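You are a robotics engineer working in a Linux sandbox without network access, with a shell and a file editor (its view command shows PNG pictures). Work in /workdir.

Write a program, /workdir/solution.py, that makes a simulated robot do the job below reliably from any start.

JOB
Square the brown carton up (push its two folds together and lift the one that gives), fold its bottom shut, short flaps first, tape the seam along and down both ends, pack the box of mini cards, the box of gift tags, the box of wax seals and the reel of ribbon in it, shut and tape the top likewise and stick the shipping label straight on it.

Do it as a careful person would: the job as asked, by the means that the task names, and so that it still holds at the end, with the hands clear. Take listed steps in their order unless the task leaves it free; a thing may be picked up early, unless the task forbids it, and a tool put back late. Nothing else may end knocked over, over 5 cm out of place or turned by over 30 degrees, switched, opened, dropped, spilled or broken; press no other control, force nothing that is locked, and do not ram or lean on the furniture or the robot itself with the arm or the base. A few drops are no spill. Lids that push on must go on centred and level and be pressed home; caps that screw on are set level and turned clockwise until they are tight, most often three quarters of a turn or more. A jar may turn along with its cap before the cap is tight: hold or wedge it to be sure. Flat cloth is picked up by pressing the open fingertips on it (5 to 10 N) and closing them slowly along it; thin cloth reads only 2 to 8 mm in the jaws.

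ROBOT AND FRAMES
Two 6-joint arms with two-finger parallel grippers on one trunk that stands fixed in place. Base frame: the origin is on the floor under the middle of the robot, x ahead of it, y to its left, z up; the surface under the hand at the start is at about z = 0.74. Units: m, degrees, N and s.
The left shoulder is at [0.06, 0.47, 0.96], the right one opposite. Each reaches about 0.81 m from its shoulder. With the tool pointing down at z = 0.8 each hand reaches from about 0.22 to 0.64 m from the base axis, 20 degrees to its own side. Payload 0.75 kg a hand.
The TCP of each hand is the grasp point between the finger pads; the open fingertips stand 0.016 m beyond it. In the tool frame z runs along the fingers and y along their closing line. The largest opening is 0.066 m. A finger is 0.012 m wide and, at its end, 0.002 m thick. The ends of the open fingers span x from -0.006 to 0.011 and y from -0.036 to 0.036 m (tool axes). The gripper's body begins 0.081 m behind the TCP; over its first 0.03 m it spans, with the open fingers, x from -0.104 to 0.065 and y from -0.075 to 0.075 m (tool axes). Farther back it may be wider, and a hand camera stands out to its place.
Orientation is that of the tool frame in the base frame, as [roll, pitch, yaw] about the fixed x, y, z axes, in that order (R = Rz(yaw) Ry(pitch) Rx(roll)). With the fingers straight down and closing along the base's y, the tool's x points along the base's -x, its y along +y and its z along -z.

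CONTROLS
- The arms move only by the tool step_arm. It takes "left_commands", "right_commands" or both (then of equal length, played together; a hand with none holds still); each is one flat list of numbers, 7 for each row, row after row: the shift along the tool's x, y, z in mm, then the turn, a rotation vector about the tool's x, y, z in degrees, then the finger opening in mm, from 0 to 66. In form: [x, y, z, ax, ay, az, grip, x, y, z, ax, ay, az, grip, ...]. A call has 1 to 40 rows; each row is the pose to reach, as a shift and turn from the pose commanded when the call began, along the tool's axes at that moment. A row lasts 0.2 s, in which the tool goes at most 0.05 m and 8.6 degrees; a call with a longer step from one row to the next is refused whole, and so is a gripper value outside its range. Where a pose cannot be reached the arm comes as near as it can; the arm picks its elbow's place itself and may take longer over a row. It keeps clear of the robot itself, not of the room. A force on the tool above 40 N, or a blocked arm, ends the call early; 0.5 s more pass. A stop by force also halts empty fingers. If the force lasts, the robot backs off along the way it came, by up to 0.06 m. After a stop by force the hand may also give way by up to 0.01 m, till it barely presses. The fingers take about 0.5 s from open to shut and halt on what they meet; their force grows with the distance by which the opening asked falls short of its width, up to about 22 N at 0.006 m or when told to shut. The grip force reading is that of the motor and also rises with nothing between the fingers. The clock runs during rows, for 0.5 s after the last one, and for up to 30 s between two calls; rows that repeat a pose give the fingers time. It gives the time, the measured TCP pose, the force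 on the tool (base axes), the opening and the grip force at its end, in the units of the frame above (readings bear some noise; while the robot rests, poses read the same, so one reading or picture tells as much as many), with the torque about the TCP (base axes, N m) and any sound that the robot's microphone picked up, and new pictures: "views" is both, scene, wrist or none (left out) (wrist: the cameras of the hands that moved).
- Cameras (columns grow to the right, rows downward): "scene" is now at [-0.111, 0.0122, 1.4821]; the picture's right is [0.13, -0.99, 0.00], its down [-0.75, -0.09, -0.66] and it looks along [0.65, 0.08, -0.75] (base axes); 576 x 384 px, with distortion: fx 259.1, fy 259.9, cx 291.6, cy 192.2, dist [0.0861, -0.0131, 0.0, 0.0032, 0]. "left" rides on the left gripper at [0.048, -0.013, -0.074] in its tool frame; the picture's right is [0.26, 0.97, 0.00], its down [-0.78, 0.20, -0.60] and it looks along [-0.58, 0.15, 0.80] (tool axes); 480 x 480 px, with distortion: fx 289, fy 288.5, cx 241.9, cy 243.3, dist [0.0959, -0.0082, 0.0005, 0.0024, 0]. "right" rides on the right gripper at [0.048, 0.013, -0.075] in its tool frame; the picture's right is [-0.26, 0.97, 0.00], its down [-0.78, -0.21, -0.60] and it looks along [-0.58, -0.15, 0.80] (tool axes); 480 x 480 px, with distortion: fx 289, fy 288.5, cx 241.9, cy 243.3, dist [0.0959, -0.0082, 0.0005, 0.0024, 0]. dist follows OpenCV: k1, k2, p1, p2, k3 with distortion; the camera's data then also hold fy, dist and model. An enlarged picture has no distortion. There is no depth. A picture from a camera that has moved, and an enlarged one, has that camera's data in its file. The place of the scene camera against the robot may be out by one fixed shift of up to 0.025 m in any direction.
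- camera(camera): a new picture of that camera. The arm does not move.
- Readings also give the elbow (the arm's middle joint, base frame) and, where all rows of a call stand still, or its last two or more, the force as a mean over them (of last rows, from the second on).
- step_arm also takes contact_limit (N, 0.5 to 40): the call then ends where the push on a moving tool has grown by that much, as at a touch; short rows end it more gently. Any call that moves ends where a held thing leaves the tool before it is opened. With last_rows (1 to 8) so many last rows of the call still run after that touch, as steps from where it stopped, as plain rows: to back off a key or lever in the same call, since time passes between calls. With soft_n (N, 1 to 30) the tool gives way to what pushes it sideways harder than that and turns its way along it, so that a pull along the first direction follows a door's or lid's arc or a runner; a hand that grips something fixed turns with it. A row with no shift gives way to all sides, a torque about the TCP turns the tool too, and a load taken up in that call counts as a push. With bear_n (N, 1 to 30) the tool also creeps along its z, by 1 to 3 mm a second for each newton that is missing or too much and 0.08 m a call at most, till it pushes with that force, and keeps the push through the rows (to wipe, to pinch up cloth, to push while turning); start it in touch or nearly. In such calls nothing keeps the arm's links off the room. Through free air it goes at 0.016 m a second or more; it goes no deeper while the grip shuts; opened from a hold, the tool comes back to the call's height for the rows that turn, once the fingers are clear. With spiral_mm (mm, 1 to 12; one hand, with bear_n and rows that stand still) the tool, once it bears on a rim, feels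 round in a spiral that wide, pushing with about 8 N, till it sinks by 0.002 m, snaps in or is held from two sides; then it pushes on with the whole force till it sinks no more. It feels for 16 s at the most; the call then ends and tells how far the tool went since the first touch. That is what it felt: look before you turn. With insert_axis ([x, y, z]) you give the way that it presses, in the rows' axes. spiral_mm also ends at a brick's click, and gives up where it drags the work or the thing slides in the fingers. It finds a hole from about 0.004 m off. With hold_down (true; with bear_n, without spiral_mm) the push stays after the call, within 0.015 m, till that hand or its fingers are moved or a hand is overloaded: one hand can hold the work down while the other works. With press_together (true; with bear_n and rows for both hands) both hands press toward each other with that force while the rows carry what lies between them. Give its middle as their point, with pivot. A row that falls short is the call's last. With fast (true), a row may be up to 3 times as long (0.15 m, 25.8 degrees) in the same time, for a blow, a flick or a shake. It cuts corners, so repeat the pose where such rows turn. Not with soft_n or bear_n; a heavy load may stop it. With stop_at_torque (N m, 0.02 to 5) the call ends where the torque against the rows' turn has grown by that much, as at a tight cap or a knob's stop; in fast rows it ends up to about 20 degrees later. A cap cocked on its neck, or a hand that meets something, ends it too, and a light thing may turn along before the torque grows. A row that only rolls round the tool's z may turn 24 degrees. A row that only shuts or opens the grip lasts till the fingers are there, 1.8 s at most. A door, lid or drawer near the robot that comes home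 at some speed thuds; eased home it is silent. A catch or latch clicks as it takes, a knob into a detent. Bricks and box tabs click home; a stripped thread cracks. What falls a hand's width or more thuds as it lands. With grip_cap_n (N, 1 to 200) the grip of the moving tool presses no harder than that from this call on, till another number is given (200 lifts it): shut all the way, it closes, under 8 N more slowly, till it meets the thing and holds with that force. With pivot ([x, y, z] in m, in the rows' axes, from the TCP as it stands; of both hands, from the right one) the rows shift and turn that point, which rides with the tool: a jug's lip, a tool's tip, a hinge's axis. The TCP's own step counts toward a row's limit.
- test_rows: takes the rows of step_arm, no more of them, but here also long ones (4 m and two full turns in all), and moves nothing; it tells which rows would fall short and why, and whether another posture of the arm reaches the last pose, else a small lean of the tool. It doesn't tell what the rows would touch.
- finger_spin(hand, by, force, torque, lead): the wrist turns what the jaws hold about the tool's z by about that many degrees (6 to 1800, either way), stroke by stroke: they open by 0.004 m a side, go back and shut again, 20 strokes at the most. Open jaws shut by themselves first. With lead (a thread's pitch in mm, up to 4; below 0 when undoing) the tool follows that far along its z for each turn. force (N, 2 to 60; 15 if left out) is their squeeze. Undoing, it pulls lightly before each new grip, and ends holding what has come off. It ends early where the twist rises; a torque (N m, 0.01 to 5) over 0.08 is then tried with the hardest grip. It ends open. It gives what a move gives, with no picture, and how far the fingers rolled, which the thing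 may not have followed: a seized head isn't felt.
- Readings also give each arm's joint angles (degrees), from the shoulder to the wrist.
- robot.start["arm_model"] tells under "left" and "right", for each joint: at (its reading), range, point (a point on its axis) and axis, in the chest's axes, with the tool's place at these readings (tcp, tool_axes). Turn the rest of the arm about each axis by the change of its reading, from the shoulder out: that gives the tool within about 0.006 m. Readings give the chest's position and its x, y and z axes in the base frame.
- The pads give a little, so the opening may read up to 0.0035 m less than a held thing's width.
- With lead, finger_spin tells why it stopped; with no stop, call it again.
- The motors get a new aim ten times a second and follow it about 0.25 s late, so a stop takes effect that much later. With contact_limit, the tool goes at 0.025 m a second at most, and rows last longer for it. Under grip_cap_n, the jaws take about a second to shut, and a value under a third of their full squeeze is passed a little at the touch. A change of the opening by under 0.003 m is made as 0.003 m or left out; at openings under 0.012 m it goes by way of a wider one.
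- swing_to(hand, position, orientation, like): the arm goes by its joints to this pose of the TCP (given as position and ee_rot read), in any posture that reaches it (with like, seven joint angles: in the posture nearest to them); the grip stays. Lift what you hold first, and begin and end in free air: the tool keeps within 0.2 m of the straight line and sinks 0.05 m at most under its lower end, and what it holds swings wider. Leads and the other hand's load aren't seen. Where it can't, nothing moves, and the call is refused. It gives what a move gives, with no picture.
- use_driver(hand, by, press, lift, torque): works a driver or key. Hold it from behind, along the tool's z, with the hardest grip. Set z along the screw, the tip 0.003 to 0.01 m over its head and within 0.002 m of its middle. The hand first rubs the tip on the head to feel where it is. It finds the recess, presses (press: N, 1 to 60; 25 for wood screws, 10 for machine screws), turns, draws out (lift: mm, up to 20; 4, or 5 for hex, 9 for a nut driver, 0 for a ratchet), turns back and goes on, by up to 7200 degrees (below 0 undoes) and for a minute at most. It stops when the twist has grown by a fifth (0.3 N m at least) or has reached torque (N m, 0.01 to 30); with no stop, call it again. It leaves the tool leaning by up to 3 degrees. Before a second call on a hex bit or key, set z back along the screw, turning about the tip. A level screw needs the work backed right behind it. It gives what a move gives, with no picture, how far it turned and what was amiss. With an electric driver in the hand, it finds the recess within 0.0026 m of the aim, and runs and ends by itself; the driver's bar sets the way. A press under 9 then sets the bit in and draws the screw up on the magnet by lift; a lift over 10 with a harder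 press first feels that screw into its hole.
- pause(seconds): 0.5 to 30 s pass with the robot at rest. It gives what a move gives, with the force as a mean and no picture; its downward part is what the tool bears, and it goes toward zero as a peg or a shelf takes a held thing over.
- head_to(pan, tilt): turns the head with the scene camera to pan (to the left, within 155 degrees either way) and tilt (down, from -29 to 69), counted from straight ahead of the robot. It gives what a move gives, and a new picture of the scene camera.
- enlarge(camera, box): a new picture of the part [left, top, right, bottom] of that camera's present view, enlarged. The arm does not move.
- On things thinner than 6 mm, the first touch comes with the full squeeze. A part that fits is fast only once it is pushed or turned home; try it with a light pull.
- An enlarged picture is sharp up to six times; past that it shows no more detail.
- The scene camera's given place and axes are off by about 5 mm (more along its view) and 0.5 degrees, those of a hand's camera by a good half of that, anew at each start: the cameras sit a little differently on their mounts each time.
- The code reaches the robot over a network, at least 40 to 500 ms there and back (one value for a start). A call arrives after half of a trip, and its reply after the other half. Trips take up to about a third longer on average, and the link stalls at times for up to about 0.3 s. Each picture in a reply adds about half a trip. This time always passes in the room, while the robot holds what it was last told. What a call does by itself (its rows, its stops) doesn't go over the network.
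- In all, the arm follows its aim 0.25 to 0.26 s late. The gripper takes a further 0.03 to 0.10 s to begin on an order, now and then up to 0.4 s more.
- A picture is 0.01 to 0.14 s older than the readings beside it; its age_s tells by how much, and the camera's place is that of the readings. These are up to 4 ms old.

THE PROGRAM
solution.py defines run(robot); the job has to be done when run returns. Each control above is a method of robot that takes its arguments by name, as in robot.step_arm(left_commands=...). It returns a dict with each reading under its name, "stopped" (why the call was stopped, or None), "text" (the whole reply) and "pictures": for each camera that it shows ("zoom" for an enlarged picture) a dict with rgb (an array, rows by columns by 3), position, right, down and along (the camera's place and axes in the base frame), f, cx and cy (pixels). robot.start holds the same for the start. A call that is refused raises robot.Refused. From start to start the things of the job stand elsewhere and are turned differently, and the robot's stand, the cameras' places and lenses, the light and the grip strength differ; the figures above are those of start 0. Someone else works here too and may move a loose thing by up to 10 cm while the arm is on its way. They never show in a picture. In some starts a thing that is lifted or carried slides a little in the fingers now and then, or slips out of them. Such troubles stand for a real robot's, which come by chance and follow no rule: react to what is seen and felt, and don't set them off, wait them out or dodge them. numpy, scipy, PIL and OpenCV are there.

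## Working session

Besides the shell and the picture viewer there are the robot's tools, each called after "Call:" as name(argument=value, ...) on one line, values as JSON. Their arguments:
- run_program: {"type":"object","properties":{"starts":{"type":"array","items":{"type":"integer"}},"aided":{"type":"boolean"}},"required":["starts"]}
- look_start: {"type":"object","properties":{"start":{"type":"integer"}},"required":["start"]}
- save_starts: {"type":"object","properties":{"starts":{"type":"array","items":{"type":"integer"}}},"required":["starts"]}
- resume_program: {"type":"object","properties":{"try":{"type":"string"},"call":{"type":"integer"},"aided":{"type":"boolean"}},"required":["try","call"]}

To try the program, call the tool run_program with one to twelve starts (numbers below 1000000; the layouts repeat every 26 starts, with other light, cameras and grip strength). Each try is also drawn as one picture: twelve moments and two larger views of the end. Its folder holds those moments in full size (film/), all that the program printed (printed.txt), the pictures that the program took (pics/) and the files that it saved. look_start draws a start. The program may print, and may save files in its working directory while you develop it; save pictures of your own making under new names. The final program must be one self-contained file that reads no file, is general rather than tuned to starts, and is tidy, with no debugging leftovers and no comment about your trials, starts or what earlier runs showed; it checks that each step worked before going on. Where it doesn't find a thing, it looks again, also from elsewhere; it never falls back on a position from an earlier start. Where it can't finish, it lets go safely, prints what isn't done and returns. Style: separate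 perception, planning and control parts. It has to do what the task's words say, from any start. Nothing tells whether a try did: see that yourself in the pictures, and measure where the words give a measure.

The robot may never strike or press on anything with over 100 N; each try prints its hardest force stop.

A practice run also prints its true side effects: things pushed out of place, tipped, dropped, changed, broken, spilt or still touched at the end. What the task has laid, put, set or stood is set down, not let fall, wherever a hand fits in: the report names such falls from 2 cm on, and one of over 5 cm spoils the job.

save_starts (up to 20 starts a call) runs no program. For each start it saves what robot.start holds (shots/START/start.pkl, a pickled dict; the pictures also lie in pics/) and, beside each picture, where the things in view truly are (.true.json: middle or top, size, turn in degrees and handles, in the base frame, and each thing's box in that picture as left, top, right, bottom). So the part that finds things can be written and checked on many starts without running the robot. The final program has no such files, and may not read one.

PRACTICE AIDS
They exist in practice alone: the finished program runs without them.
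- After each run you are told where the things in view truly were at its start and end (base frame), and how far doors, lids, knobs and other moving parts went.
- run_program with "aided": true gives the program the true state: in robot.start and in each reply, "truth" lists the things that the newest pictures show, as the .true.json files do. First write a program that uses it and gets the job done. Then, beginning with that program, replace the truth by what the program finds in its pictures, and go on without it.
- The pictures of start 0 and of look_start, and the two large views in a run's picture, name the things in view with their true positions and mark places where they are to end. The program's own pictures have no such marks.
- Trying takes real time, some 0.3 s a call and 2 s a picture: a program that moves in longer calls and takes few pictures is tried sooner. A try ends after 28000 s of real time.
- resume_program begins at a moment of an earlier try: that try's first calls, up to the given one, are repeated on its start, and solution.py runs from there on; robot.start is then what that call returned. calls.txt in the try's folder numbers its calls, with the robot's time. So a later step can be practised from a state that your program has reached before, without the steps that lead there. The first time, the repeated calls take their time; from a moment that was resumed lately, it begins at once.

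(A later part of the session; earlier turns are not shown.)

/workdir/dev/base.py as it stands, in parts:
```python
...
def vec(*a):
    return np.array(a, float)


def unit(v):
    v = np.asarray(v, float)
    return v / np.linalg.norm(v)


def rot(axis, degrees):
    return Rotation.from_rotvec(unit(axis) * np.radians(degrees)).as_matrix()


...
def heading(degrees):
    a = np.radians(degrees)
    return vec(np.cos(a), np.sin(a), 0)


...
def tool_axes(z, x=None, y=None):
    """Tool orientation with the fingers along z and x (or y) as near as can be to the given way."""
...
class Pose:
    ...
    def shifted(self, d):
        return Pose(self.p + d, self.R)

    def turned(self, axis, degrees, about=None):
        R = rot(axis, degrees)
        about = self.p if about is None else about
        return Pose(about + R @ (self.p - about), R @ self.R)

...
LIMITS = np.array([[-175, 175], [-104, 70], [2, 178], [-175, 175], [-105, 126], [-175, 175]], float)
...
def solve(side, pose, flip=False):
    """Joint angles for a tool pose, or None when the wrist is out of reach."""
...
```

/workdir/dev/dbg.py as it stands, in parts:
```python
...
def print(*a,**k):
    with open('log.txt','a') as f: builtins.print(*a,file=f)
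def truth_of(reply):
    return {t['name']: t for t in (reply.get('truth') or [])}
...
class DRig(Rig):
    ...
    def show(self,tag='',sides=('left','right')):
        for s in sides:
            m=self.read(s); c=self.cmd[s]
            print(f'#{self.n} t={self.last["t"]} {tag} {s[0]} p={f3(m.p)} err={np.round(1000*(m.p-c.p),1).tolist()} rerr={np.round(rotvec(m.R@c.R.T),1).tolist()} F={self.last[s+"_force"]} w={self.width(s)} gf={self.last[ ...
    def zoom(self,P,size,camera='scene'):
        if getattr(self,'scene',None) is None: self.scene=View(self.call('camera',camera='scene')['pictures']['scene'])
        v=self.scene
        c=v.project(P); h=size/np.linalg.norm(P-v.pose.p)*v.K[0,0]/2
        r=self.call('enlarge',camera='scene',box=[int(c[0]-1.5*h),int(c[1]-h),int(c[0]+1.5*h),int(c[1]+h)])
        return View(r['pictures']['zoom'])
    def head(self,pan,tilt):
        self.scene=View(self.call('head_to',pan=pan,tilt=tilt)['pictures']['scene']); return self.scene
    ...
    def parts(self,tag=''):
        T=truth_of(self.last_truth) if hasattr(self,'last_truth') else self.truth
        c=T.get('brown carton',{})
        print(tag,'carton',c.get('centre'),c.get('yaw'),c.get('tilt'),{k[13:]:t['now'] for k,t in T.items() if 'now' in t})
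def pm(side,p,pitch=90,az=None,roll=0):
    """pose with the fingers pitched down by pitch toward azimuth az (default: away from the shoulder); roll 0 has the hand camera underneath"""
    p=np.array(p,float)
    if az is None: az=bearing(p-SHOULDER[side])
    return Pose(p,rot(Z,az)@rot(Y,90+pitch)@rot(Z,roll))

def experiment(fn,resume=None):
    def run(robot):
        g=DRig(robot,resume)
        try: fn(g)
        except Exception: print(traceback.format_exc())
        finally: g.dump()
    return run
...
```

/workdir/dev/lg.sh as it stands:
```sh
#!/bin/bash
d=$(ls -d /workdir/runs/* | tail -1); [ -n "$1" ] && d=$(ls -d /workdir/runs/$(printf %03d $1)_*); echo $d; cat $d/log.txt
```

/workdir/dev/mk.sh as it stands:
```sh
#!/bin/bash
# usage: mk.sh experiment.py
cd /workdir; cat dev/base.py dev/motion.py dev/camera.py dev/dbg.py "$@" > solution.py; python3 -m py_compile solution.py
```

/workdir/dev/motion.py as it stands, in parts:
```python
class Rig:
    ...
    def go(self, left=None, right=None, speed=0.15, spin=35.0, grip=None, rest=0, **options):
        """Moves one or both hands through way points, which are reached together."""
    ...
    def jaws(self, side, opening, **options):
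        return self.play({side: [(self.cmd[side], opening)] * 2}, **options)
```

View /workdir/out/m.png

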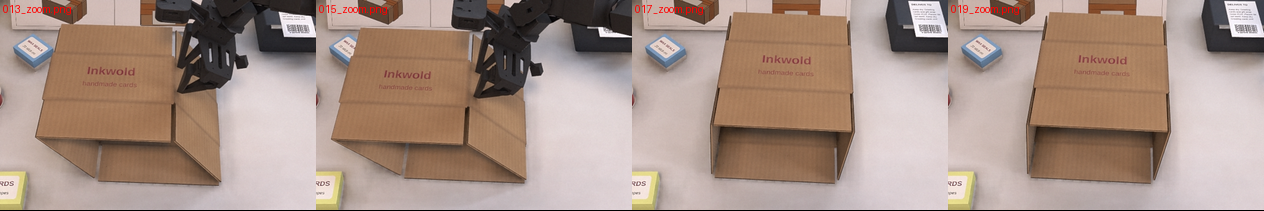

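```bash
cd /workdir && dev/mm.py 3 0.95 4 'pics/003_right.png' 'pics/006_right.png' 'pics/008_right.png' 'pics/011_right.png' 'pics/014_zoom.png' 'pics/015_zoom.png'; ls runs/010_start5/pic runs/009_start5/pic
```

```text
/workdir/runs/004_start0 6 (1641, 728)
runs/009_start5/pic:
027_scene.png
030_zoom.png
032_zoom.png
034_zoom.png
036_zoom.png
038_zoom.png
040_zoom.png
042_zoom.png
044_zoom.png
046_zoom.png
048_zoom.png
050_zoom.png
052_zoom.png

runs/010_start5/pic:
027_scene.png
030_zoom.png
031_left.png
033_zoom.png
035_zoom.png
037_zoom.png
039_zoom.png
041_zoom.png
043_zoom.png
044_left.png
046_zoom.png
048_zoom.png
050_zoom.png
```

View /workdir/out/m.png

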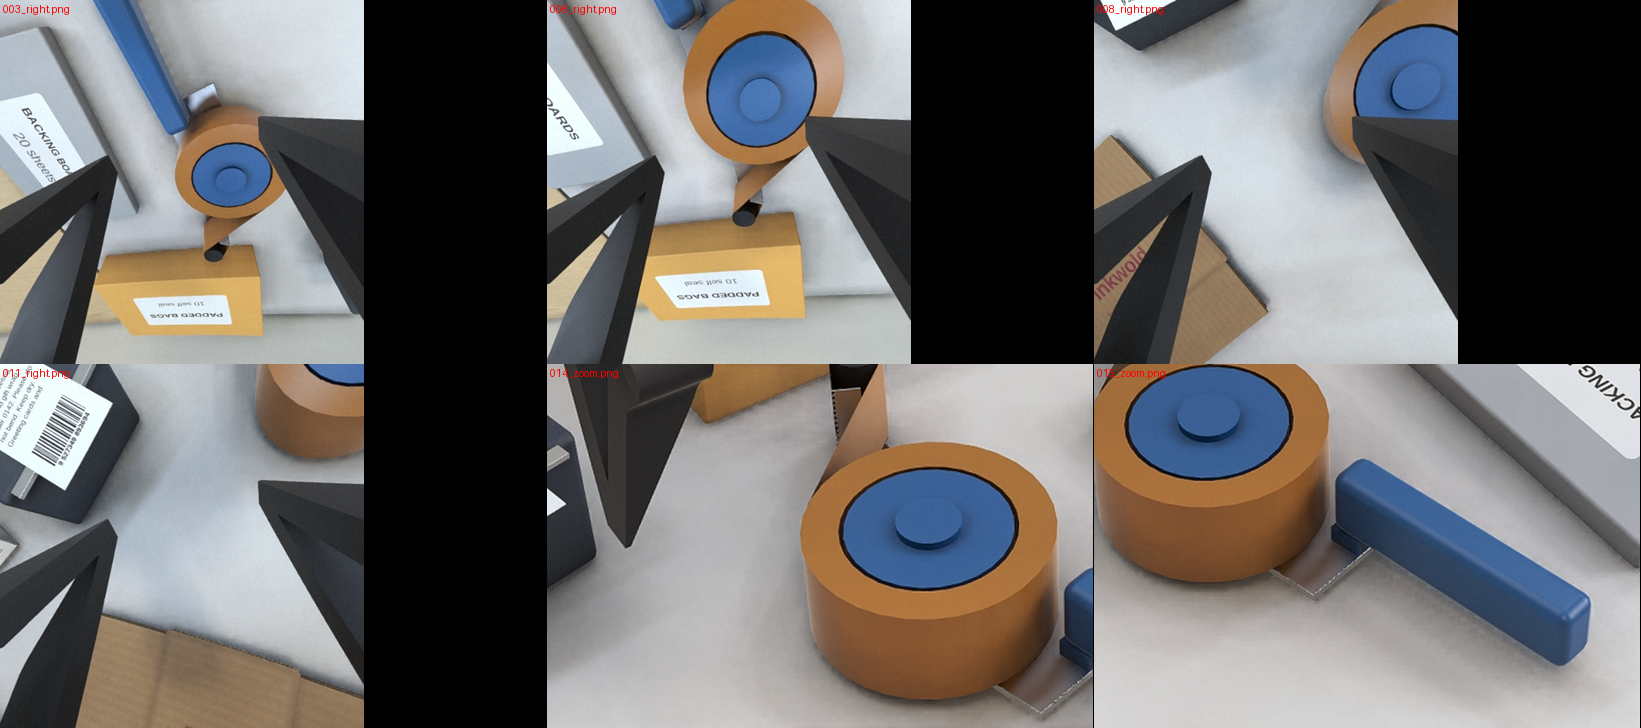

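```bash
cd /workdir && dev/mm.py 3 0.9 10 30 31 37 43 44 48; dev/lg.sh 10 | cut -c1-220 | tail -22
```

```text
/workdir/runs/010_start5 6 (1554, 690)
#30 t=45.3 above r p=[0.3354, -0.2459, 1.0066] err=[-2.3, -1.6, 1.7] rerr=[-0.9, -0.8, 1.5] F=[-0.2, 0.4, 2.8] w=0.0217 gf=30.0 q=[26, -22, 138, 54, 29, -2]
   roller [-0.0065, -0.0345, 0.061] xg [0.0388, 0.6921, -0.7208] zg [0.999, -0.0417, 0.0138] carton [0.369, -0.064, 0.741] ['blue tape gun']
P([0.0322 0.0143 0.1107] z[-0.92   0.     0.393] x[ 0.393 -0.036  0.919])
#33 t=48.6 z0.0 r p=[0.3371, -0.2446, 0.9689] err=[-1.0, -0.2, 2.6] rerr=[0.1, -0.5, 0.6] F=[1.9, -1.7, 3.2] w=0.0217 gf=29.8 q=[27, -18, 142, 72, 24, -21]
   roller [-0.0042, -0.0305, 0.0249] xg [0.0464, 0.7023, -0.7104] zg [0.9983, -0.0576, 0.0083] carton [0.369, -0.065, 0.741] ['blue tape gun']
#35 t=50.4 z-0.01 r p=[0.3385, -0.2429, 0.9633] err=[0.4, 1.5, 7.0] rerr=[0.8, -0.5, 0.0] F=[2.2, -2.2, 5.1] w=0.0217 gf=29.7 q=[27, -16, 143, 78, 23, -26]
   roller [-0.0013, -0.0273, 0.0215] xg [0.0558, 0.7081, -0.7039] zg [0.9975, -0.0702, 0.0085] carton [0.369, -0.065, 0.741] ['blue tape gun']
#37 t=51.8 z-0.015 r p=[0.3388, -0.242, 0.9597] err=[0.7, 2.4, 8.4] rerr=[1.4, -0.4, -0.3] F=[2.0, -0.7, 5.7] w=0.0217 gf=29.9 q=[27, -16, 144, 82, 23, -29]
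   roller [-0.0032, -0.0232, 0.0205] xg [0.0439, 0.7189, -0.6938] zg [0.9979, -0.0651, -0.0042] carton [0.369, -0.065, 0.741] ['blue tape gun']
#39 t=53.9 s0.05 r p=[0.3379, -0.2598, 0.9535] err=[1.2, 4.6, 2.2] rerr=[1.1, 0.9, -0.7] F=[10.2, 8.5, -0.4] w=0.022 gf=30.4 q=[23, -16, 145, 80, 26, -29]
   roller [-0.0016, -0.033, 0.0218] xg [0.0619, 0.75, -0.6586] zg [0.9959, -0.0904, -0.0094] carton [0.369, -0.065, 0.741] ['blue tape gun']
#41 t=56.7 s0.09 r p=[0.3361, -0.3022, 0.9535] err=[2.2, 2.1, 2.2] rerr=[1.3, 0.8, -0.8] F=[11.3, 6.6, -1.6] w=0.022 gf=30.4 q=[11, -19, 148, 76, 35, -33]
   roller [-0.0051, -0.0749, 0.0218] xg [0.0512, 0.7505, -0.6589] zg [0.9965, -0.0823, -0.0164] carton [0.369, -0.066, 0.741] ['blue tape gun']
#43 t=59.4 s0.13 r p=[0.3327, -0.3419, 0.953] err=[1.6, 2.3, 1.7] rerr=[1.4, 0.8, -0.7] F=[12.5, 3.4, -1.7] w=0.022 gf=30.1 q=[-1, -21, 149, 72, 44, -37]
   roller [-0.009, -0.1132, 0.0212] xg [0.051, 0.7539, -0.655] zg [0.9966, -0.0807, -0.0153] carton [0.37, -0.066, 0.741] ['blue tape gun']
#46 t=63.1 lift r p=[0.3253, -0.3639, 0.9862] err=[-4.4, 0.3, -10.1] rerr=[-0.0, 1.3, 0.6] F=[2.1, 2.6, -15.5] w=0.0217 gf=30.4 q=[-7, -26, 145, 60, 54, -28]
   roller [-0.0206, -0.1523, 0.04] xg [0.0311, 0.6925, -0.7208] zg [0.9978, -0.0639, -0.0184] carton [0.37, -0.066, 0.741] ['blue tape gun']
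#48 t=70.0 lift r p=[0.3367, -0.2235, 1.0668] err=[-3.1, -4.1, -3.3] rerr=[-0.2, 0.3, -0.0] F=[-7.2, -10.6, -12.2] w=0.0217 gf=30.3 q=[47, -13, 106, -12, 64, 57]
   roller [-0.0085, -0.1579, 0.0714] xg [0.0286, 0.1547, -0.9876] zg [0.9971, -0.0746, 0.0172] carton [0.37, -0.066, 0.741] ['blue tape gun']
#50 t=73.3 back r p=[0.3413, -0.1724, 1.0961] err=[-2.0, -2.9, -4.0] rerr=[-0.4, 0.4, 0.0] F=[-7.8, -12.8, -13.9] w=0.0217 gf=30.1 q=[53, -5, 92, -14, 71, 61]
   roller [-0.0045, -0.1069, 0.1014] xg [0.0286, 0.1546, -0.9876] zg [0.9971, -0.0742, 0.0173] carton [0.37, -0.066, 0.741] ['blue tape gun']
wall 96 s, sim 73.3
```

View /workdir/out/m.png

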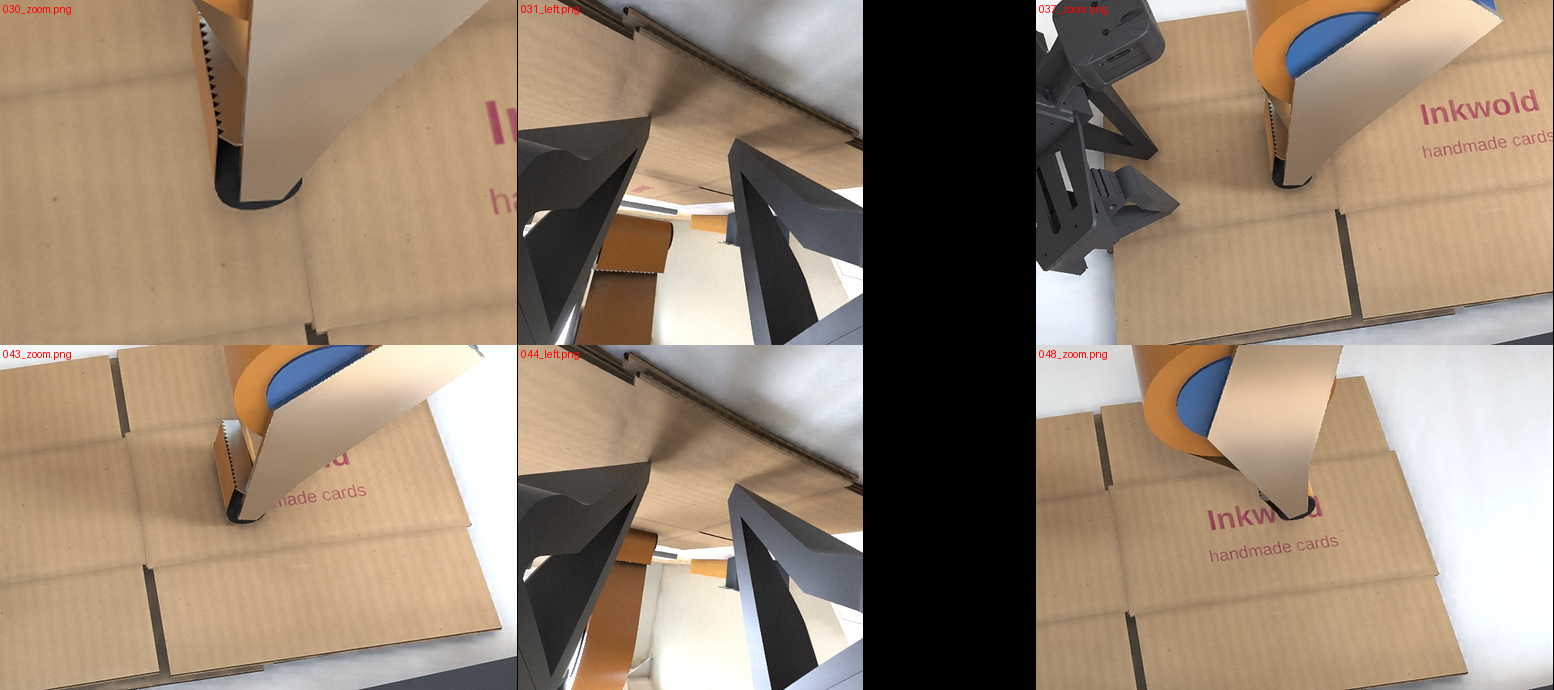

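```bash
cd /workdir
cat >> dev/dbg.py <<'E'
def T3(g,name): return np.array(g.truth['brown carton'+name]['centre'])
def true_carton(g):
    """frame at the body's centre: x left->right wall, y toward the front wall, z toward the top"""
    T=truth_of(g.last_truth); c=T['brown carton']; F=np.array(c['centre'])
    ax=lambda n: unit(T['brown carton '+n]['axis']) if 'brown carton '+n in T else None
    ez=None
    for n,s in (('left wall',-1),('back wall',-1),('right wall',-1)):
        if ax(n) is not None: ez=s*ax(n); break
    ex=None
    for n,s in (('back bottom flap',1),('front bottom flap',-1),('back top flap',-1),('front top flap',1)):
        if ax(n) is not None: ex=s*ax(n); break
    if ex is None: ex=heading(c['yaw'])
    ex=unit(ex-ez*(ex@ez)); ey=np.cross(ez,ex)
    w=[T['brown carton '+n]['now'] for n in ('left wall','right wall') if 'brown carton '+n in T] or [180-T['brown carton back wall']['now']]
    a=np.radians(w[0])
    return Pose(F-0.0715*np.sin(a)*ey+0.07*np.cos(a)*ex,np.column_stack([ex,ey,ez])),w[0]
TIP=vec(0.0025,0,0.016)
def hand(p,z,x=None,y=None):
    R=tool_axes(z,x=x,y=y); return Pose(p-R@TIP,R)
def check(side,poses,tag=''):
    for i,P in enumerate(poses):
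        q=solve(side,P)
        if q is None or (q<LIMITS[:,0]).any() or (q>LIMITS[:,1]).any(): print('  !!',tag,side,i,P,None if q is None else q.round())
E
cat > exp/e10.py <<'E'
def main(g):
    g.head(0,44)
    C,w=true_carton(g); print(C,w)
    def look(tag): g.zoom(vec(0.42,0,0.85),0.42); g.parts(tag)
    SG=dict(left=-1,right=1)
    def grasp(C,s,out,p):
        ex,ey,ez=C.R.T; a=np.radians(p)
        return hand(C.p+SG[s]*(0.103+out)*ex,-SG[s]*ex*np.cos(a)+ey*np.sin(a),x=ey)
    W={s:[grasp(C,s,0.05,30).shifted(0.1*Z),grasp(C,s,0.03,30)] for s in SG}
    for s in W: check(s,W[s])
    g.go(**W,grip=56); g.show('pre')
    g.go(**{s:grasp(C,s,-0.012,30) for s in SG},speed=0.05); g.show('squeeze'); look('squeeze')
    ex=C.R[:,0]
    goal=vec(0.40,0.0,0.74+0.12)
    def at(t):
        Q=C.turned(ex,-90*t); a=np.radians(90*t)
        Q.p=C.p+(goal-C.p)*t; Q.p[2]=0.74+0.073*np.cos(a)+0.12*np.sin(a)+0.02
        return Q
    print(at(1))
    W={s:[grasp(at(t),s,-0.012,30-45*t) for t in np.linspace(0,1,10)] for s in SG}
    for s in W: check(s,W[s]); print([solve(s,P).round().tolist() for P in W[s][::3]])
    g.go(**{s:W[s][:5] for s in W},speed=0.08); g.show('half'); look('half')
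    g.go(**{s:W[s][5:] for s in W},speed=0.08); g.show('up'); look('up')
    g.go(**{s:W[s][-1].shifted(-0.024*Z) for s in W},speed=0.04); g.show('down'); look('down')
    Q=at(1).shifted(-0.02*Z)
    g.go(**{s:[grasp(Q,s,0.03,-15),grasp(Q,s,0.05,-15).shifted(0.1*Z)] for s in SG},speed=0.08); look('free'); print(true_carton(g))
run=experiment(main,('013_start16',16))
E
dev/mk.sh exp/e10.py
```

```text
(no output)
```

Call:
resume_program(try="013_start16", call=16, aided=true)

```text
start 16: the program ran to its end; ended at 46 s after 12 calls; force stops 0; side effects: none; picture: runs/014_start16/film.png
truly, at the start (base frame, m): brown carton middle [0.44, 0.0, 0.741], turned -90.0 degrees; box of mini cards middle [0.299, 0.243, 0.757], turned -88.0 degrees; brown carton inside top [0.395, 0.0, 0.813], turned -90.0 degrees; box of gift tags middle [0.345, 0.384, 0.754], turned -103.0 degrees; box of wax seals middle [0.606, 0.231, 0.755], turned -131.0 degrees; reel of ribbon middle [0.492, 0.278, 0.754], turned -41.0 degrees; shipping label middle [0.648, -0.27, 0.815], turned -90.0 degrees; brown carton back bottom flap middle [0.355, -0.14, 0.75], turned to 0.0 degrees (shut 90.0, open 0.0); brown carton front bottom flap middle [0.355, 0.0, 0.741], turned to 0.0 degrees (shut 90.0, open 0.0); brown carton back wall middle [0.44, -0.14, 0.75], turned to 178.0 degrees (shut 90.0, open 0.0); brown carton left bottom flap middle [0.358, 0.03, 0.747], turned to 0.0 degrees (shut 90.0, open 0.0); brown carton left wall middle [0.44, 0.03, 0.747], turned to 2.0 degrees (shut 90.0, open 0.0); brown carton back top flap middle [0.525, -0.14, 0.75], turned to 0.0 degrees (shut 90.0, open 0.0); brown carton front top flap middle [0.525, 0.0, 0.741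], turned to 0.0 degrees (shut 90.0, open 0.0); brown carton left top flap middle [0.522, 0.03, 0.747], turned to 0.0 degrees (shut 90.0, open 0.0); blue tape gun middle [0.474, -0.416, 0.769], turned 10.0 degrees
truly, at the end (base frame, m): brown carton middle [0.418, 0.016, 0.741], turned -93.0 degrees; box of mini cards middle [0.299, 0.243, 0.757], turned -88.0 degrees; box of gift tags middle [0.345, 0.384, 0.754], turned -103.0 degrees; box of wax seals middle [0.606, 0.231, 0.755], turned -131.0 degrees; reel of ribbon middle [0.493, 0.297, 0.754], turned -41.0 degrees; shipping label middle [0.648, -0.27, 0.815], turned -90.0 degrees; brown carton left wall middle [0.422, 0.1, 0.811], turned to 75.4 degrees (shut 90.0, open 0.0); brown carton right wall middle [0.412, -0.103, 0.811], turned to 75.4 degrees (shut 90.0, open 0.0); brown carton left bottom flap middle [0.34, 0.104, 0.811], turned to -0.0 degrees (shut 90.0, open 0.0); brown carton back wall middle [0.416, -0.019, 0.88], turned to 104.6 degrees (shut 90.0, open 0.0); brown carton right bottom flap middle [0.33, -0.099, 0.81], turned to -0.0 degrees (shut 90.0, open 0.0); brown carton right top flap middle [0.494, -0.107, 0.81], turned to -0.0 degrees (shut 90.0, open 0.0); brown carton left top flap middle [0.504, 0.096, 0.811], turned to -0.0 degrees (shut 90.0, open 0.0); brown carton back bottom flap middle [0.331, -0.015, 0.88], turned to 0.0 degrees (shut 90.0, open 0.0); brown carton back top flap middle [0.501, -0.023, 0.88], turned to 0.0 degrees (shut 90.0, open 0.0); brown carton front bottom flap middle [0.332, 0.02, 0.742], turned to 0.4 degrees (shut 90.0, open 0.0)
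truly, parts that move: brown carton back bottom flap turns from 90 (shut) to 0 (open) degrees: 0 at the start, 0 to 0 on the way, 0 at the end; brown carton front bottom flap turns from 90 (shut) to 0 (open) degrees: 0 at the start, 0 to 0.4 on the way, 0.4 at the end; brown carton back wall turns from 90 (shut) to 0 (open) degrees: 178 at the start, 45 to 178 on the way, 104.6 at the end; brown carton left bottom flap turns from 90 (shut) to 0 (open) degrees: 0 at the start, 0 to 0 on the way, -0 at the end; brown carton left wall turns from 90 (shut) to 0 (open) degrees: 2 at the start, 2 to 135 on the way, 75.4 at the end; brown carton back top flap turns from 90 (shut) to 0 (open) degrees: 0 at the start, 0 to 0 on the way, 0 at the end; brown carton front top flap turns from 90 (shut) to 0 (open) degrees: 0 at the start, 0 to 0.1 on the way, 0.1 at the end; brown carton left top flap turns from 90 (shut) to 0 (open) degrees: 0 at the start, 0 to 0 on the way, -0 at the end
```

```bash
cd /workdir && dev/lg.sh; dev/mm.py 3 0.7 - L5
```

```text
/workdir/runs/014_start16
P([0.4548 0.004  0.8122] z[ 0.999 -0.04  -0.   ] x[-0.04  -0.999  0.   ]) 85.1
#18 t=33.0 pre l p=[0.4596, 0.1509, 0.8279] err=[-1.0, 1.4, 5.5] rerr=[-0.2, -0.3, -0.2] F=[-10.8, 5.2, 6.2] w=0.056 gf=0.0 q=[20, 39, 100, 81, 57, -132]
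#18 t=33.0 pre r p=[0.4495, -0.1439, 0.8282] err=[0.6, -2.4, 5.8] rerr=[-0.3, -0.6, -0.0] F=[-10.4, -5.3, 6.0] w=0.056 gf=0.0 q=[22, 37, 105, 88, 52, -135]
#19 t=34.7 squeeze l p=[0.4602, 0.1109, 0.8261] err=[1.3, 3.4, 3.7] rerr=[-0.1, -0.6, -0.2] F=[-10.8, 6.9, 5.8] w=0.056 gf=0.0 q=[25, 41, 96, 83, 54, -130]
#19 t=34.7 squeeze r p=[0.4524, -0.1041, 0.8246] err=[1.8, -4.6, 2.2] rerr=[-0.5, -0.9, 0.1] F=[-12.1, -8.4, 6.0] w=0.056 gf=0.1 q=[27, 39, 100, 90, 48, -132]
squeeze carton [0.456, 0.012, 0.767] -93.0 15 {'left wall': 60.6, 'right wall': 60.6, 'right top flap': -0.0, 'left bottom flap': -0.0, 'left top flap': -0.0, 'right bottom flap': -0.0, 'back wall': 119.4, 'front bottom flap': 0.2, 'back top flap': 0.0, 'front top flap': 0.1}
P([0.4  0.   0.88] z[ 0. -0. -1.] x[-0.04  -0.999 -0.   ])
[[25.0, 39.0, 96.0, 82.0, 54.0, -126.0], [22.0, 41.0, 95.0, 89.0, 72.0, -103.0], [24.0, 40.0, 106.0, 108.0, 78.0, -88.0], [29.0, 38.0, 120.0, 130.0, 76.0, -74.0]]
[[27.0, 37.0, 100.0, 88.0, 49.0, -129.0], [24.0, 38.0, 101.0, 95.0, 68.0, -107.0], [25.0, 38.0, 111.0, 114.0, 76.0, -92.0], [32.0, 37.0, 124.0, 138.0, 76.0, -78.0]]
#21 t=37.8 half l p=[0.4387, 0.1089, 0.8931] err=[0.7, 0.6, -4.0] rerr=[0.6, -0.3, 0.2] F=[7.4, -2.9, -1.8] w=0.056 gf=0.1 q=[22, 41, 98, 95, 75, -98]
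#21 t=37.8 half r p=[0.4315, -0.1035, 0.8937] err=[2.0, 0.6, -3.4] rerr=[-0.8, -0.8, 0.2] F=[6.1, 2.7, -1.4] w=0.056 gf=0.1 q=[24, 39, 103, 100, 71, -102]
half carton [0.437, 0.007, 0.783] -97.0 24 {'right wall': 60.5, 'right top flap': -0.0, 'left wall': 60.5, 'right bottom flap': -0.0, 'left bottom flap': -0.0, 'back wall': 119.5, 'left top flap': -0.0, 'back top flap': 0.0, 'back bottom flap': 0.0}
#23 t=40.9 up l p=[0.4093, 0.1122, 0.8763] err=[6.7, 5.1, -3.7] rerr=[-0.1, -0.3, 1.1] F=[8.1, 1.5, -7.7] w=0.0555 gf=0.0 q=[28, 39, 120, 130, 76, -74]
#23 t=40.9 up r p=[0.4016, -0.1138, 0.8721] err=[7.6, -6.9, -7.9] rerr=[-0.6, 0.2, -1.3] F=[8.4, -3.3, -8.0] w=0.0562 gf=0.2 q=[31, 38, 124, 138, 76, -78]
up carton [0.422, 0.005, 0.771] -89.0 17 {'right wall': 65.5, 'left wall': 65.5, 'right bottom flap': -0.0, 'left bottom flap': -0.0, 'right top flap': -0.0, 'left top flap': -0.0, 'back wall': 114.5, 'back bottom flap': 0.0, 'back top flap': 0.0, 'front bottom flap': 0.4}
#25 t=42.6 down l p=[0.4106, 0.1125, 0.8719] err=[8.0, 5.4, 15.9] rerr=[-1.4, -1.1, 1.3] F=[-7.1, 13.3, 15.3] w=0.0545 gf=0.0 q=[28, 41, 119, 131, 78, -76]
#25 t=42.6 down r p=[0.405, -0.1173, 0.8603] err=[11.0, -10.4, 4.3] rerr=[0.2, 0.3, -2.4] F=[-8.0, -15.6, 12.2] w=0.0564 gf=1.1 q=[31, 41, 123, 139, 78, -79]
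down carton [0.423, 0.004, 0.765] -89.0 14 {'right wall': 68.4, 'left wall': 68.4, 'right bottom flap': -0.0, 'left bottom flap': -0.0, 'right top flap': -0.0, 'left top flap': -0.0, 'back wall': 111.7, 'back bottom flap': 0.0, 'back top flap': 0.0, 'front bottom flap': 0.4}
free carton [0.418, 0.016, 0.741] -93.0 0 {'left wall': 75.4, 'right wall': 75.4, 'left bottom flap': -0.0, 'back wall': 104.6, 'right bottom flap': -0.0, 'right top flap': -0.0, 'left top flap': -0.0, 'back bottom flap': 0.0, 'back top flap': 0.0}
(P([ 0.4171 -0.0016  0.8102] z[ 0.999 -0.05  -0.   ] x[-0.05  -0.999  0.   ]), 75.4)
wall 27 s, sim 45.5
/workdir/runs/014_start16 5 (1209, 536)
```

View /workdir/out/m.png

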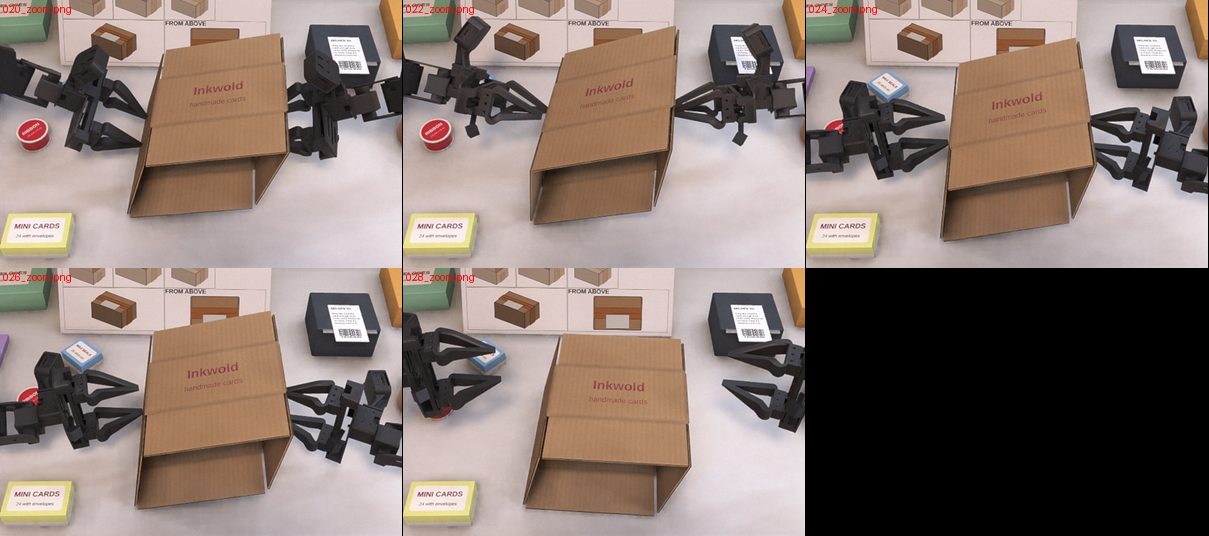

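```bash
cd /workdir && cat > exp/e11.py <<'E'
def main(g):
    g.head(0,44)
    C,w=true_carton(g); print(C,w)
    def look(tag): g.zoom(vec(0.42,0,0.86),0.42); g.parts(tag)
    def pinch(C,back,pitch,off=35):
        ex,ey,ez=C.R.T; z=ez*np.cos(np.radians(off))-ex*np.sin(np.radians(off))
        Rf=rot(ex,-pitch) if (rot(ex,-pitch)@ez)@ey>0 else rot(ex,pitch)
        R=Rf@tool_axes(z,x=ez); h=C@vec(0,-0.0715,-0.05)
        return Pose(h-Rf@ez*0.056-back*R[:,2],R)
    W=[pinch(C,0.08,15).shifted(0.08*Z),pinch(C,0.06,10),pinch(C,0,10)]; check('right',W); print([solve('right',P).round().tolist() for P in W])
    g.go(right=W,left=pm('left',(0.3,0.35,1.05)),grip=50); g.show('pre',['right']); look('pre')
    g.jaws('right',0); g.show('shut',['right']); look('shut')
    ex=C.R[:,0]; goal=vec(0.40,0.0,0.74+0.12)
    def at(t):
        Q=C.turned(ex,-90*t); a=np.radians(90*t)
        Q.p=C.p+(goal-C.p)*t; Q.p[2]=0.74+0.073*np.cos(a)+0.12*np.sin(a)+0.03*min(1,3*t)
        return Q
    W=[pinch(at(t),0,10-10*t) for t in np.linspace(0,1,10)]; check('right',W); print([solve('right',P).round().tolist() for P in W[::3]])
    g.go(right=W[:4],speed=0.1); look('30')
    g.go(right=W[4:7],speed=0.1); look('60')
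    g.go(right=W[7:],speed=0.1); look('90'); g.show('up',['right']); print(true_carton(g))
    g.go(right=W[-1].shifted(-0.033*Z),speed=0.04); g.show('down',['right']); look('down')
    g.jaws('right',40); Q=at(1).shifted(-0.03*Z)
    g.go(right=[pinch(Q,0.05,0),pinch(Q,0.15,0)]); look('free'); print(true_carton(g))
run=experiment(main,('013_start16',16))
E
dev/mk.sh exp/e11.py
```

```text
(no output)
```

Call:
resume_program(try="013_start16", call=16, aided=true)

```text
start 16: the program ran to its end; ended at 49 s after 16 calls; force stops 0; side effects: none; picture: runs/015_start16/film.png
truly, at the start (base frame, m): brown carton middle [0.44, 0.0, 0.741], turned -90.0 degrees; box of mini cards middle [0.299, 0.243, 0.757], turned -88.0 degrees; brown carton inside top [0.395, 0.0, 0.813], turned -90.0 degrees; box of gift tags middle [0.345, 0.384, 0.754], turned -103.0 degrees; box of wax seals middle [0.606, 0.231, 0.755], turned -131.0 degrees; reel of ribbon middle [0.492, 0.278, 0.754], turned -41.0 degrees; shipping label middle [0.648, -0.27, 0.815], turned -90.0 degrees; brown carton back bottom flap middle [0.355, -0.14, 0.75], turned to 0.0 degrees (shut 90.0, open 0.0); brown carton front bottom flap middle [0.355, 0.0, 0.741], turned to 0.0 degrees (shut 90.0, open 0.0); brown carton back wall middle [0.44, -0.14, 0.75], turned to 178.0 degrees (shut 90.0, open 0.0); brown carton left bottom flap middle [0.358, 0.03, 0.747], turned to 0.0 degrees (shut 90.0, open 0.0); brown carton left wall middle [0.44, 0.03, 0.747], turned to 2.0 degrees (shut 90.0, open 0.0); brown carton back top flap middle [0.525, -0.14, 0.75], turned to 0.0 degrees (shut 90.0, open 0.0); brown carton front top flap middle [0.525, 0.0, 0.741], turned to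 0.0 degrees (shut 90.0, open 0.0); brown carton left top flap middle [0.522, 0.03, 0.747], turned to 0.0 degrees (shut 90.0, open 0.0); blue tape gun middle [0.474, -0.416, 0.769], turned 10.0 degrees
truly, at the end (base frame, m): brown carton middle [0.338, 0.043, 0.86], turned -91.0 degrees; box of mini cards middle [0.299, 0.243, 0.757], turned -88.0 degrees; brown carton inside top [0.41, 0.043, 0.905], turned -91.0 degrees; box of gift tags middle [0.345, 0.384, 0.754], turned -103.0 degrees; box of wax seals middle [0.606, 0.231, 0.755], turned -131.0 degrees; reel of ribbon middle [0.493, 0.297, 0.754], turned -41.0 degrees; shipping label middle [0.648, -0.27, 0.815], turned -90.0 degrees; brown carton right bottom flap middle [0.408, -0.068, 0.942], turned to -0.0 degrees (shut 90.0, open 0.0); brown carton back bottom flap middle [0.481, 0.025, 0.946], turned to -0.9 degrees (shut 90.0, open 0.0); brown carton front bottom flap middle [0.338, 0.043, 0.946], turned to 0.2 degrees (shut 90.0, open 0.0); brown carton right wall middle [0.408, -0.068, 0.86], turned to 82.7 degrees (shut 90.0, open 0.0); brown carton back wall middle [0.48, 0.025, 0.86], turned to 97.3 degrees (shut 90.0, open 0.0); brown carton left bottom flap middle [0.41, 0.136, 0.942], turned to -0.0 degrees (shut 90.0, open 0.0); brown carton left wall middle [0.41, 0.136, 0.86], turned to 82.7 degrees (shut 90.0, open 0.0); brown carton right top flap middle [0.408, -0.068, 0.778], turned to -0.0 degrees (shut 90.0, open 0.0); brown carton back top flap middle [0.48, 0.025, 0.775], turned to 0.2 degrees (shut 90.0, open 0.0)
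truly, parts that move: brown carton back bottom flap turns from 90 (shut) to 0 (open) degrees: 0 at the start, -5.9 to 0 on the way, -0.9 at the end; brown carton front bottom flap turns from 90 (shut) to 0 (open) degrees: 0 at the start, 0 to 0.2 on the way, 0.2 at the end; brown carton back wall turns from 90 (shut) to 0 (open) degrees: 178 at the start, 94.9 to 178 on the way, 97.3 at the end; brown carton left bottom flap turns from 90 (shut) to 0 (open) degrees: 0 at the start, 0 to 0 on the way, -0 at the end; brown carton left wall turns from 90 (shut) to 0 (open) degrees: 2 at the start, 2 to 85.1 on the way, 82.7 at the end; brown carton back top flap turns from 90 (shut) to 0 (open) degrees: 0 at the start, 0 to 0.2 on the way, 0.2 at the end; brown carton front top flap turns from 90 (shut) to 0 (open) degrees: 0 at the start, 0 to 0 on the way, 0 at the end; brown carton left top flap turns from 90 (shut) to 0 (open) degrees: 0 at the start, 0 to 0 on the way, -0 at the end
```

```bash
cd /workdir && dev/lg.sh; dev/mm.py 4 0.6 - L7
```

```text
/workdir/runs/015_start16
P([0.4548 0.004  0.8122] z[ 0.999 -0.04  -0.   ] x[-0.04  -0.999  0.   ]) 85.1
[[79.0, 11.0, 123.0, -115.0, 50.0, 56.0], [78.0, 29.0, 121.0, -128.0, 62.0, 73.0], [71.0, 35.0, 111.0, -133.0, 56.0, 71.0]]
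#18 t=35.2 pre r p=[0.35, 0.0056, 0.8935] err=[0.3, -2.6, 0.0] rerr=[-0.4, -0.7, -0.2] F=[-4.7, -10.3, 5.9] w=0.05 gf=0.0 q=[72, 35, 111, -132, 57, 70]
pre carton [0.455, 0.01, 0.741] -92.0 0 {'back bottom flap': 0.0, 'back wall': 94.9, 'right bottom flap': -0.0, 'left bottom flap': -0.0, 'front bottom flap': 0.2, 'right wall': 85.1, 'left wall': 85.1, 'back top flap': 0.0, 'right top flap': -0.0}
#20 t=36.9 shut r p=[0.3508, 0.0084, 0.8966] err=[1.1, 0.2, 3.1] rerr=[-0.9, -1.9, 0.1] F=[-2.8, -5.7, 7.0] w=0.0025 gf=33.4 q=[71, 36, 110, -133, 57, 70]
shut carton [0.455, 0.012, 0.741] -92.0 0 {'back bottom flap': -5.9, 'back wall': 95.0, 'right bottom flap': -0.0, 'left bottom flap': -0.0, 'front bottom flap': 0.2, 'right wall': 85.0, 'left wall': 85.0, 'back top flap': 0.0, 'right top flap': -0.0}
[[71.0, 35.0, 111.0, -132.0, 56.0, 71.0], [63.0, 15.0, 99.0, -71.0, 22.0, 15.0], [51.0, 21.0, 75.0, 4.0, 41.0, -48.0], [41.0, 40.0, 49.0, 27.0, 68.0, -52.0]]
30 carton [0.37, 0.026, 0.814] -90.0 38 {'back bottom flap': -1.1, 'back wall': 97.1, 'right bottom flap': -0.0, 'left bottom flap': -0.0, 'front bottom flap': 0.2, 'right wall': 82.9, 'left wall': 82.9, 'back top flap': 0.0, 'right top flap': -0.0}
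60 carton [0.349, 0.037, 0.89] -91.0 61 {'back bottom flap': -1.1, 'back wall': 97.1, 'right bottom flap': -0.0, 'left bottom flap': -0.0, 'front bottom flap': 0.2, 'right wall': 82.9, 'left wall': 82.9, 'back top flap': 0.0, 'right top flap': -0.0}
90 carton [0.333, 0.037, 0.896] -93.0 87 {'back bottom flap': -1.6, 'back wall': 97.1, 'right bottom flap': -0.0, 'left bottom flap': -0.0, 'front bottom flap': 0.2, 'right wall': 82.9, 'left wall': 82.9, 'back top flap': 0.0, 'right top flap': -0.0}
#27 t=43.4 up r p=[0.4701, -0.0038, 0.9954] err=[-1.3, -0.9, -0.6] rerr=[-0.9, -1.0, 0.1] F=[-19.3, -16.5, -7.4] w=0.0018 gf=32.8 q=[41, 40, 49, 25, 68, -52]
(P([0.4034 0.0251 0.8991] z[ 0.06   0.1   -0.993] x[-0.04  -0.994 -0.103]), 82.9)
#28 t=45.4 down r p=[0.4716, -0.0027, 0.9689] err=[0.2, 0.2, 5.9] rerr=[-0.4, -1.2, 0.2] F=[4.2, 4.4, 5.8] w=0.0018 gf=32.9 q=[41, 40, 54, 27, 63, -54]
down carton [0.336, 0.039, 0.87] -93.0 87 {'back bottom flap': -0.9, 'back wall': 97.2, 'right bottom flap': -0.0, 'left bottom flap': -0.0, 'front bottom flap': 0.2, 'right wall': 82.8, 'left wall': 82.8, 'back top flap': 0.0, 'right top flap': -0.0}
free carton [0.338, 0.043, 0.86] -91.0 90 {'right bottom flap': -0.0, 'back bottom flap': -0.9, 'front bottom flap': 0.2, 'right wall': 82.7, 'back wall': 97.3, 'left bottom flap': -0.0, 'left wall': 82.7, 'right top flap': -0.0, 'back top flap': 0.2}
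(P([0.4088 0.0334 0.86  ] z[-0. -0. -1.] x[-0.01 -1.    0.  ]), 82.7)
wall 37 s, sim 48.7
/workdir/runs/015_start16 7 (1380, 460)
```

View /workdir/out/m.png

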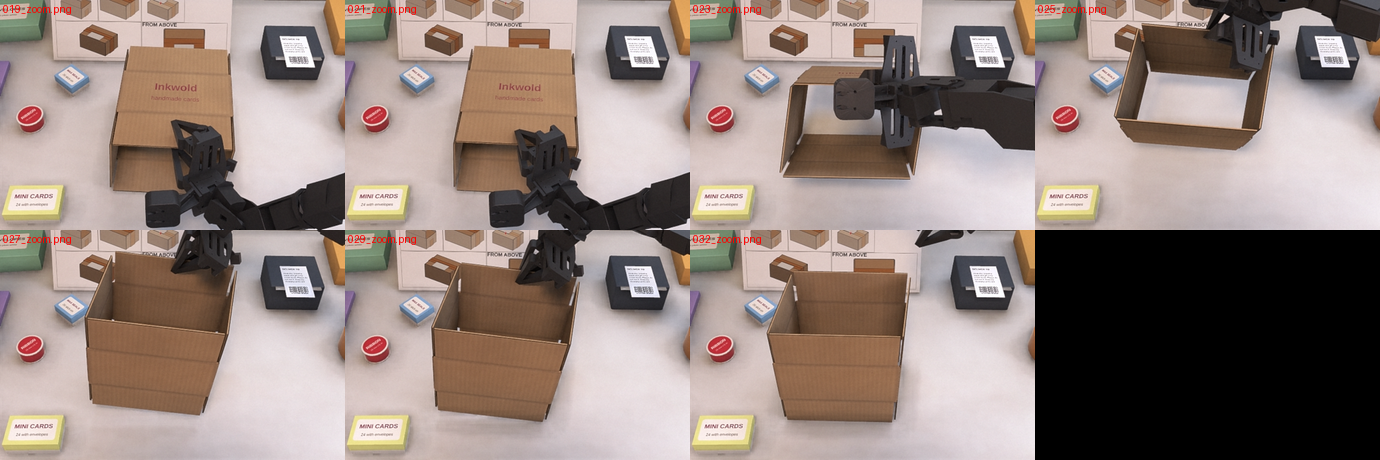

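```bash
cd /workdir
cat > exp/e12.py <<'E'
def main(g):
    g.head(0,42)
    C,w=true_carton(g); print(C,w)
    def look(tag): g.zoom(C.p+0.04*Z,0.36); g.parts(tag)
    SG=dict(left=-1,right=1); ex=C.R[:,0]
    H={s:T3(g,f' {s} wall')*vec(1,1,0)+0.907*Z for s in SG}
    def at(s,a,r=0.045,gap=0.004,pitch=None):
        i=-SG[s]*ex; c,n=np.cos(np.radians(a)),np.sin(np.radians(a))
        p=np.radians(np.interp(a,[0,90,140],[35,50,68]) if pitch is None else pitch)
        return hand(H[s]+r*(Z*c+i*n)+gap*(Z*n-i*c),i*np.cos(p)-Z*np.sin(p),x=-Z-i)
    g.go(**{s:[at(s,0,0.13,0.05),at(s,0,gap=0.03)] for s in SG},grip=0); g.show('pre'); look('pre')
    last=0
    for top in (90,120,140,155):
        W={s:[at(s,a) for a in np.arange(last,top+1,10 if top%10==0 else 5)] for s in SG}
        for s in W: check(s,W[s])
        g.go(**W,speed=0.06); g.show(f'{top}'); look(f'{top}')
        last=top-80
        g.go(**{s:[at(s,a) for a in np.arange(top-10,last-1,-10)] for s in SG},speed=0.1); look('rel')
run=experiment(main,('015_start16',31))
E
dev/mk.sh exp/e12.py
```

```text
(no output)
```

Call:
resume_program(try="015_start16", call=31, aided=true)

```text
start 16: the program ran to its end; ended at 71 s after 19 calls; force stops 0; side effects: order back bottom is still touched; order front bottom is still touched; picture: runs/016_start16/film.png
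truly, at the start (base frame, m): brown carton middle [0.44, 0.0, 0.741], turned -90.0 degrees; box of mini cards middle [0.299, 0.243, 0.757], turned -88.0 degrees; brown carton inside top [0.395, 0.0, 0.813], turned -90.0 degrees; box of gift tags middle [0.345, 0.384, 0.754], turned -103.0 degrees; box of wax seals middle [0.606, 0.231, 0.755], turned -131.0 degrees; reel of ribbon middle [0.492, 0.278, 0.754], turned -41.0 degrees; shipping label middle [0.648, -0.27, 0.815], turned -90.0 degrees; brown carton back bottom flap middle [0.355, -0.14, 0.75], turned to 0.0 degrees (shut 90.0, open 0.0); brown carton front bottom flap middle [0.355, 0.0, 0.741], turned to 0.0 degrees (shut 90.0, open 0.0); brown carton back wall middle [0.44, -0.14, 0.75], turned to 178.0 degrees (shut 90.0, open 0.0); brown carton left bottom flap middle [0.358, 0.03, 0.747], turned to 0.0 degrees (shut 90.0, open 0.0); brown carton left wall middle [0.44, 0.03, 0.747], turned to 2.0 degrees (shut 90.0, open 0.0); brown carton back top flap middle [0.525, -0.14, 0.75], turned to 0.0 degrees (shut 90.0, open 0.0); brown carton front top flap middle [0.525, 0.0, 0.741], turned to 0.0 degrees (shut 90.0, open 0.0); brown carton left top flap middle [0.522, 0.03, 0.747], turned to 0.0 degrees (shut 90.0, open 0.0); blue tape gun middle [0.474, -0.416, 0.769], turned 10.0 degrees
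truly, at the end (base frame, m): brown carton middle [0.319, 0.007, 0.861], turned -20.0 degrees; box of mini cards middle [0.299, 0.243, 0.757], turned -88.0 degrees; brown carton inside top [0.343, 0.074, 0.905], turned -20.0 degrees; box of gift tags middle [0.345, 0.384, 0.754], turned -103.0 degrees; box of wax seals middle [0.606, 0.231, 0.755], turned -131.0 degrees; reel of ribbon middle [0.493, 0.297, 0.754], turned -41.0 degrees; shipping label middle [0.648, -0.27, 0.815], turned -90.0 degrees; brown carton back bottom flap middle [0.445, 0.073, 0.947], turned to -1.3 degrees (shut 90.0, open 0.0); brown carton right bottom flap middle [0.476, 0.004, 0.945], turned to 0.9 degrees (shut 90.0, open 0.0); brown carton back wall middle [0.446, 0.071, 0.862], turned to 133.9 degrees (shut 90.0, open 0.0); brown carton right wall middle [0.477, 0.003, 0.863], turned to 46.1 degrees (shut 90.0, open 0.0); brown carton front bottom flap middle [0.318, 0.007, 0.947], turned to -1.2 degrees (shut 90.0, open 0.0); brown carton left bottom flap middle [0.287, 0.075, 0.942], turned to 1.2 degrees (shut 90.0, open 0.0); brown carton left wall middle [0.288, 0.075, 0.86], turned to 46.1 degrees (shut 90.0, open 0.0); brown carton back top flap middle [0.446, 0.07, 0.776], turned to -0.0 degrees (shut 90.0, open 0.0); brown carton right top flap middle [0.478, 0.001, 0.781], turned to -1.4 degrees (shut 90.0, open 0.0)
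truly, parts that move: brown carton back bottom flap turns from 90 (shut) to 0 (open) degrees: 0 at the start, -5.9 to 0 on the way, -1.3 at the end; brown carton front bottom flap turns from 90 (shut) to 0 (open) degrees: 0 at the start, -1.3 to 0.2 on the way, -1.2 at the end; brown carton back wall turns from 90 (shut) to 0 (open) degrees: 178 at the start, 94.9 to 178 on the way, 133.9 at the end; brown carton left bottom flap turns from 90 (shut) to 0 (open) degrees: 0 at the start, 0 to 3.5 on the way, 1.2 at the end; brown carton left wall turns from 90 (shut) to 0 (open) degrees: 2 at the start, 2 to 85.1 on the way, 46.1 at the end; brown carton back top flap turns from 90 (shut) to 0 (open) degrees: 0 at the start, 0 to 0.2 on the way, -0 at the end; brown carton front top flap turns from 90 (shut) to 0 (open) degrees: 0 at the start, -1.5 to 0 on the way, -1.5 at the end; brown carton left top flap turns from 90 (shut) to 0 (open) degrees: 0 at the start, 0 to 0 on the way, -0 at the end
```

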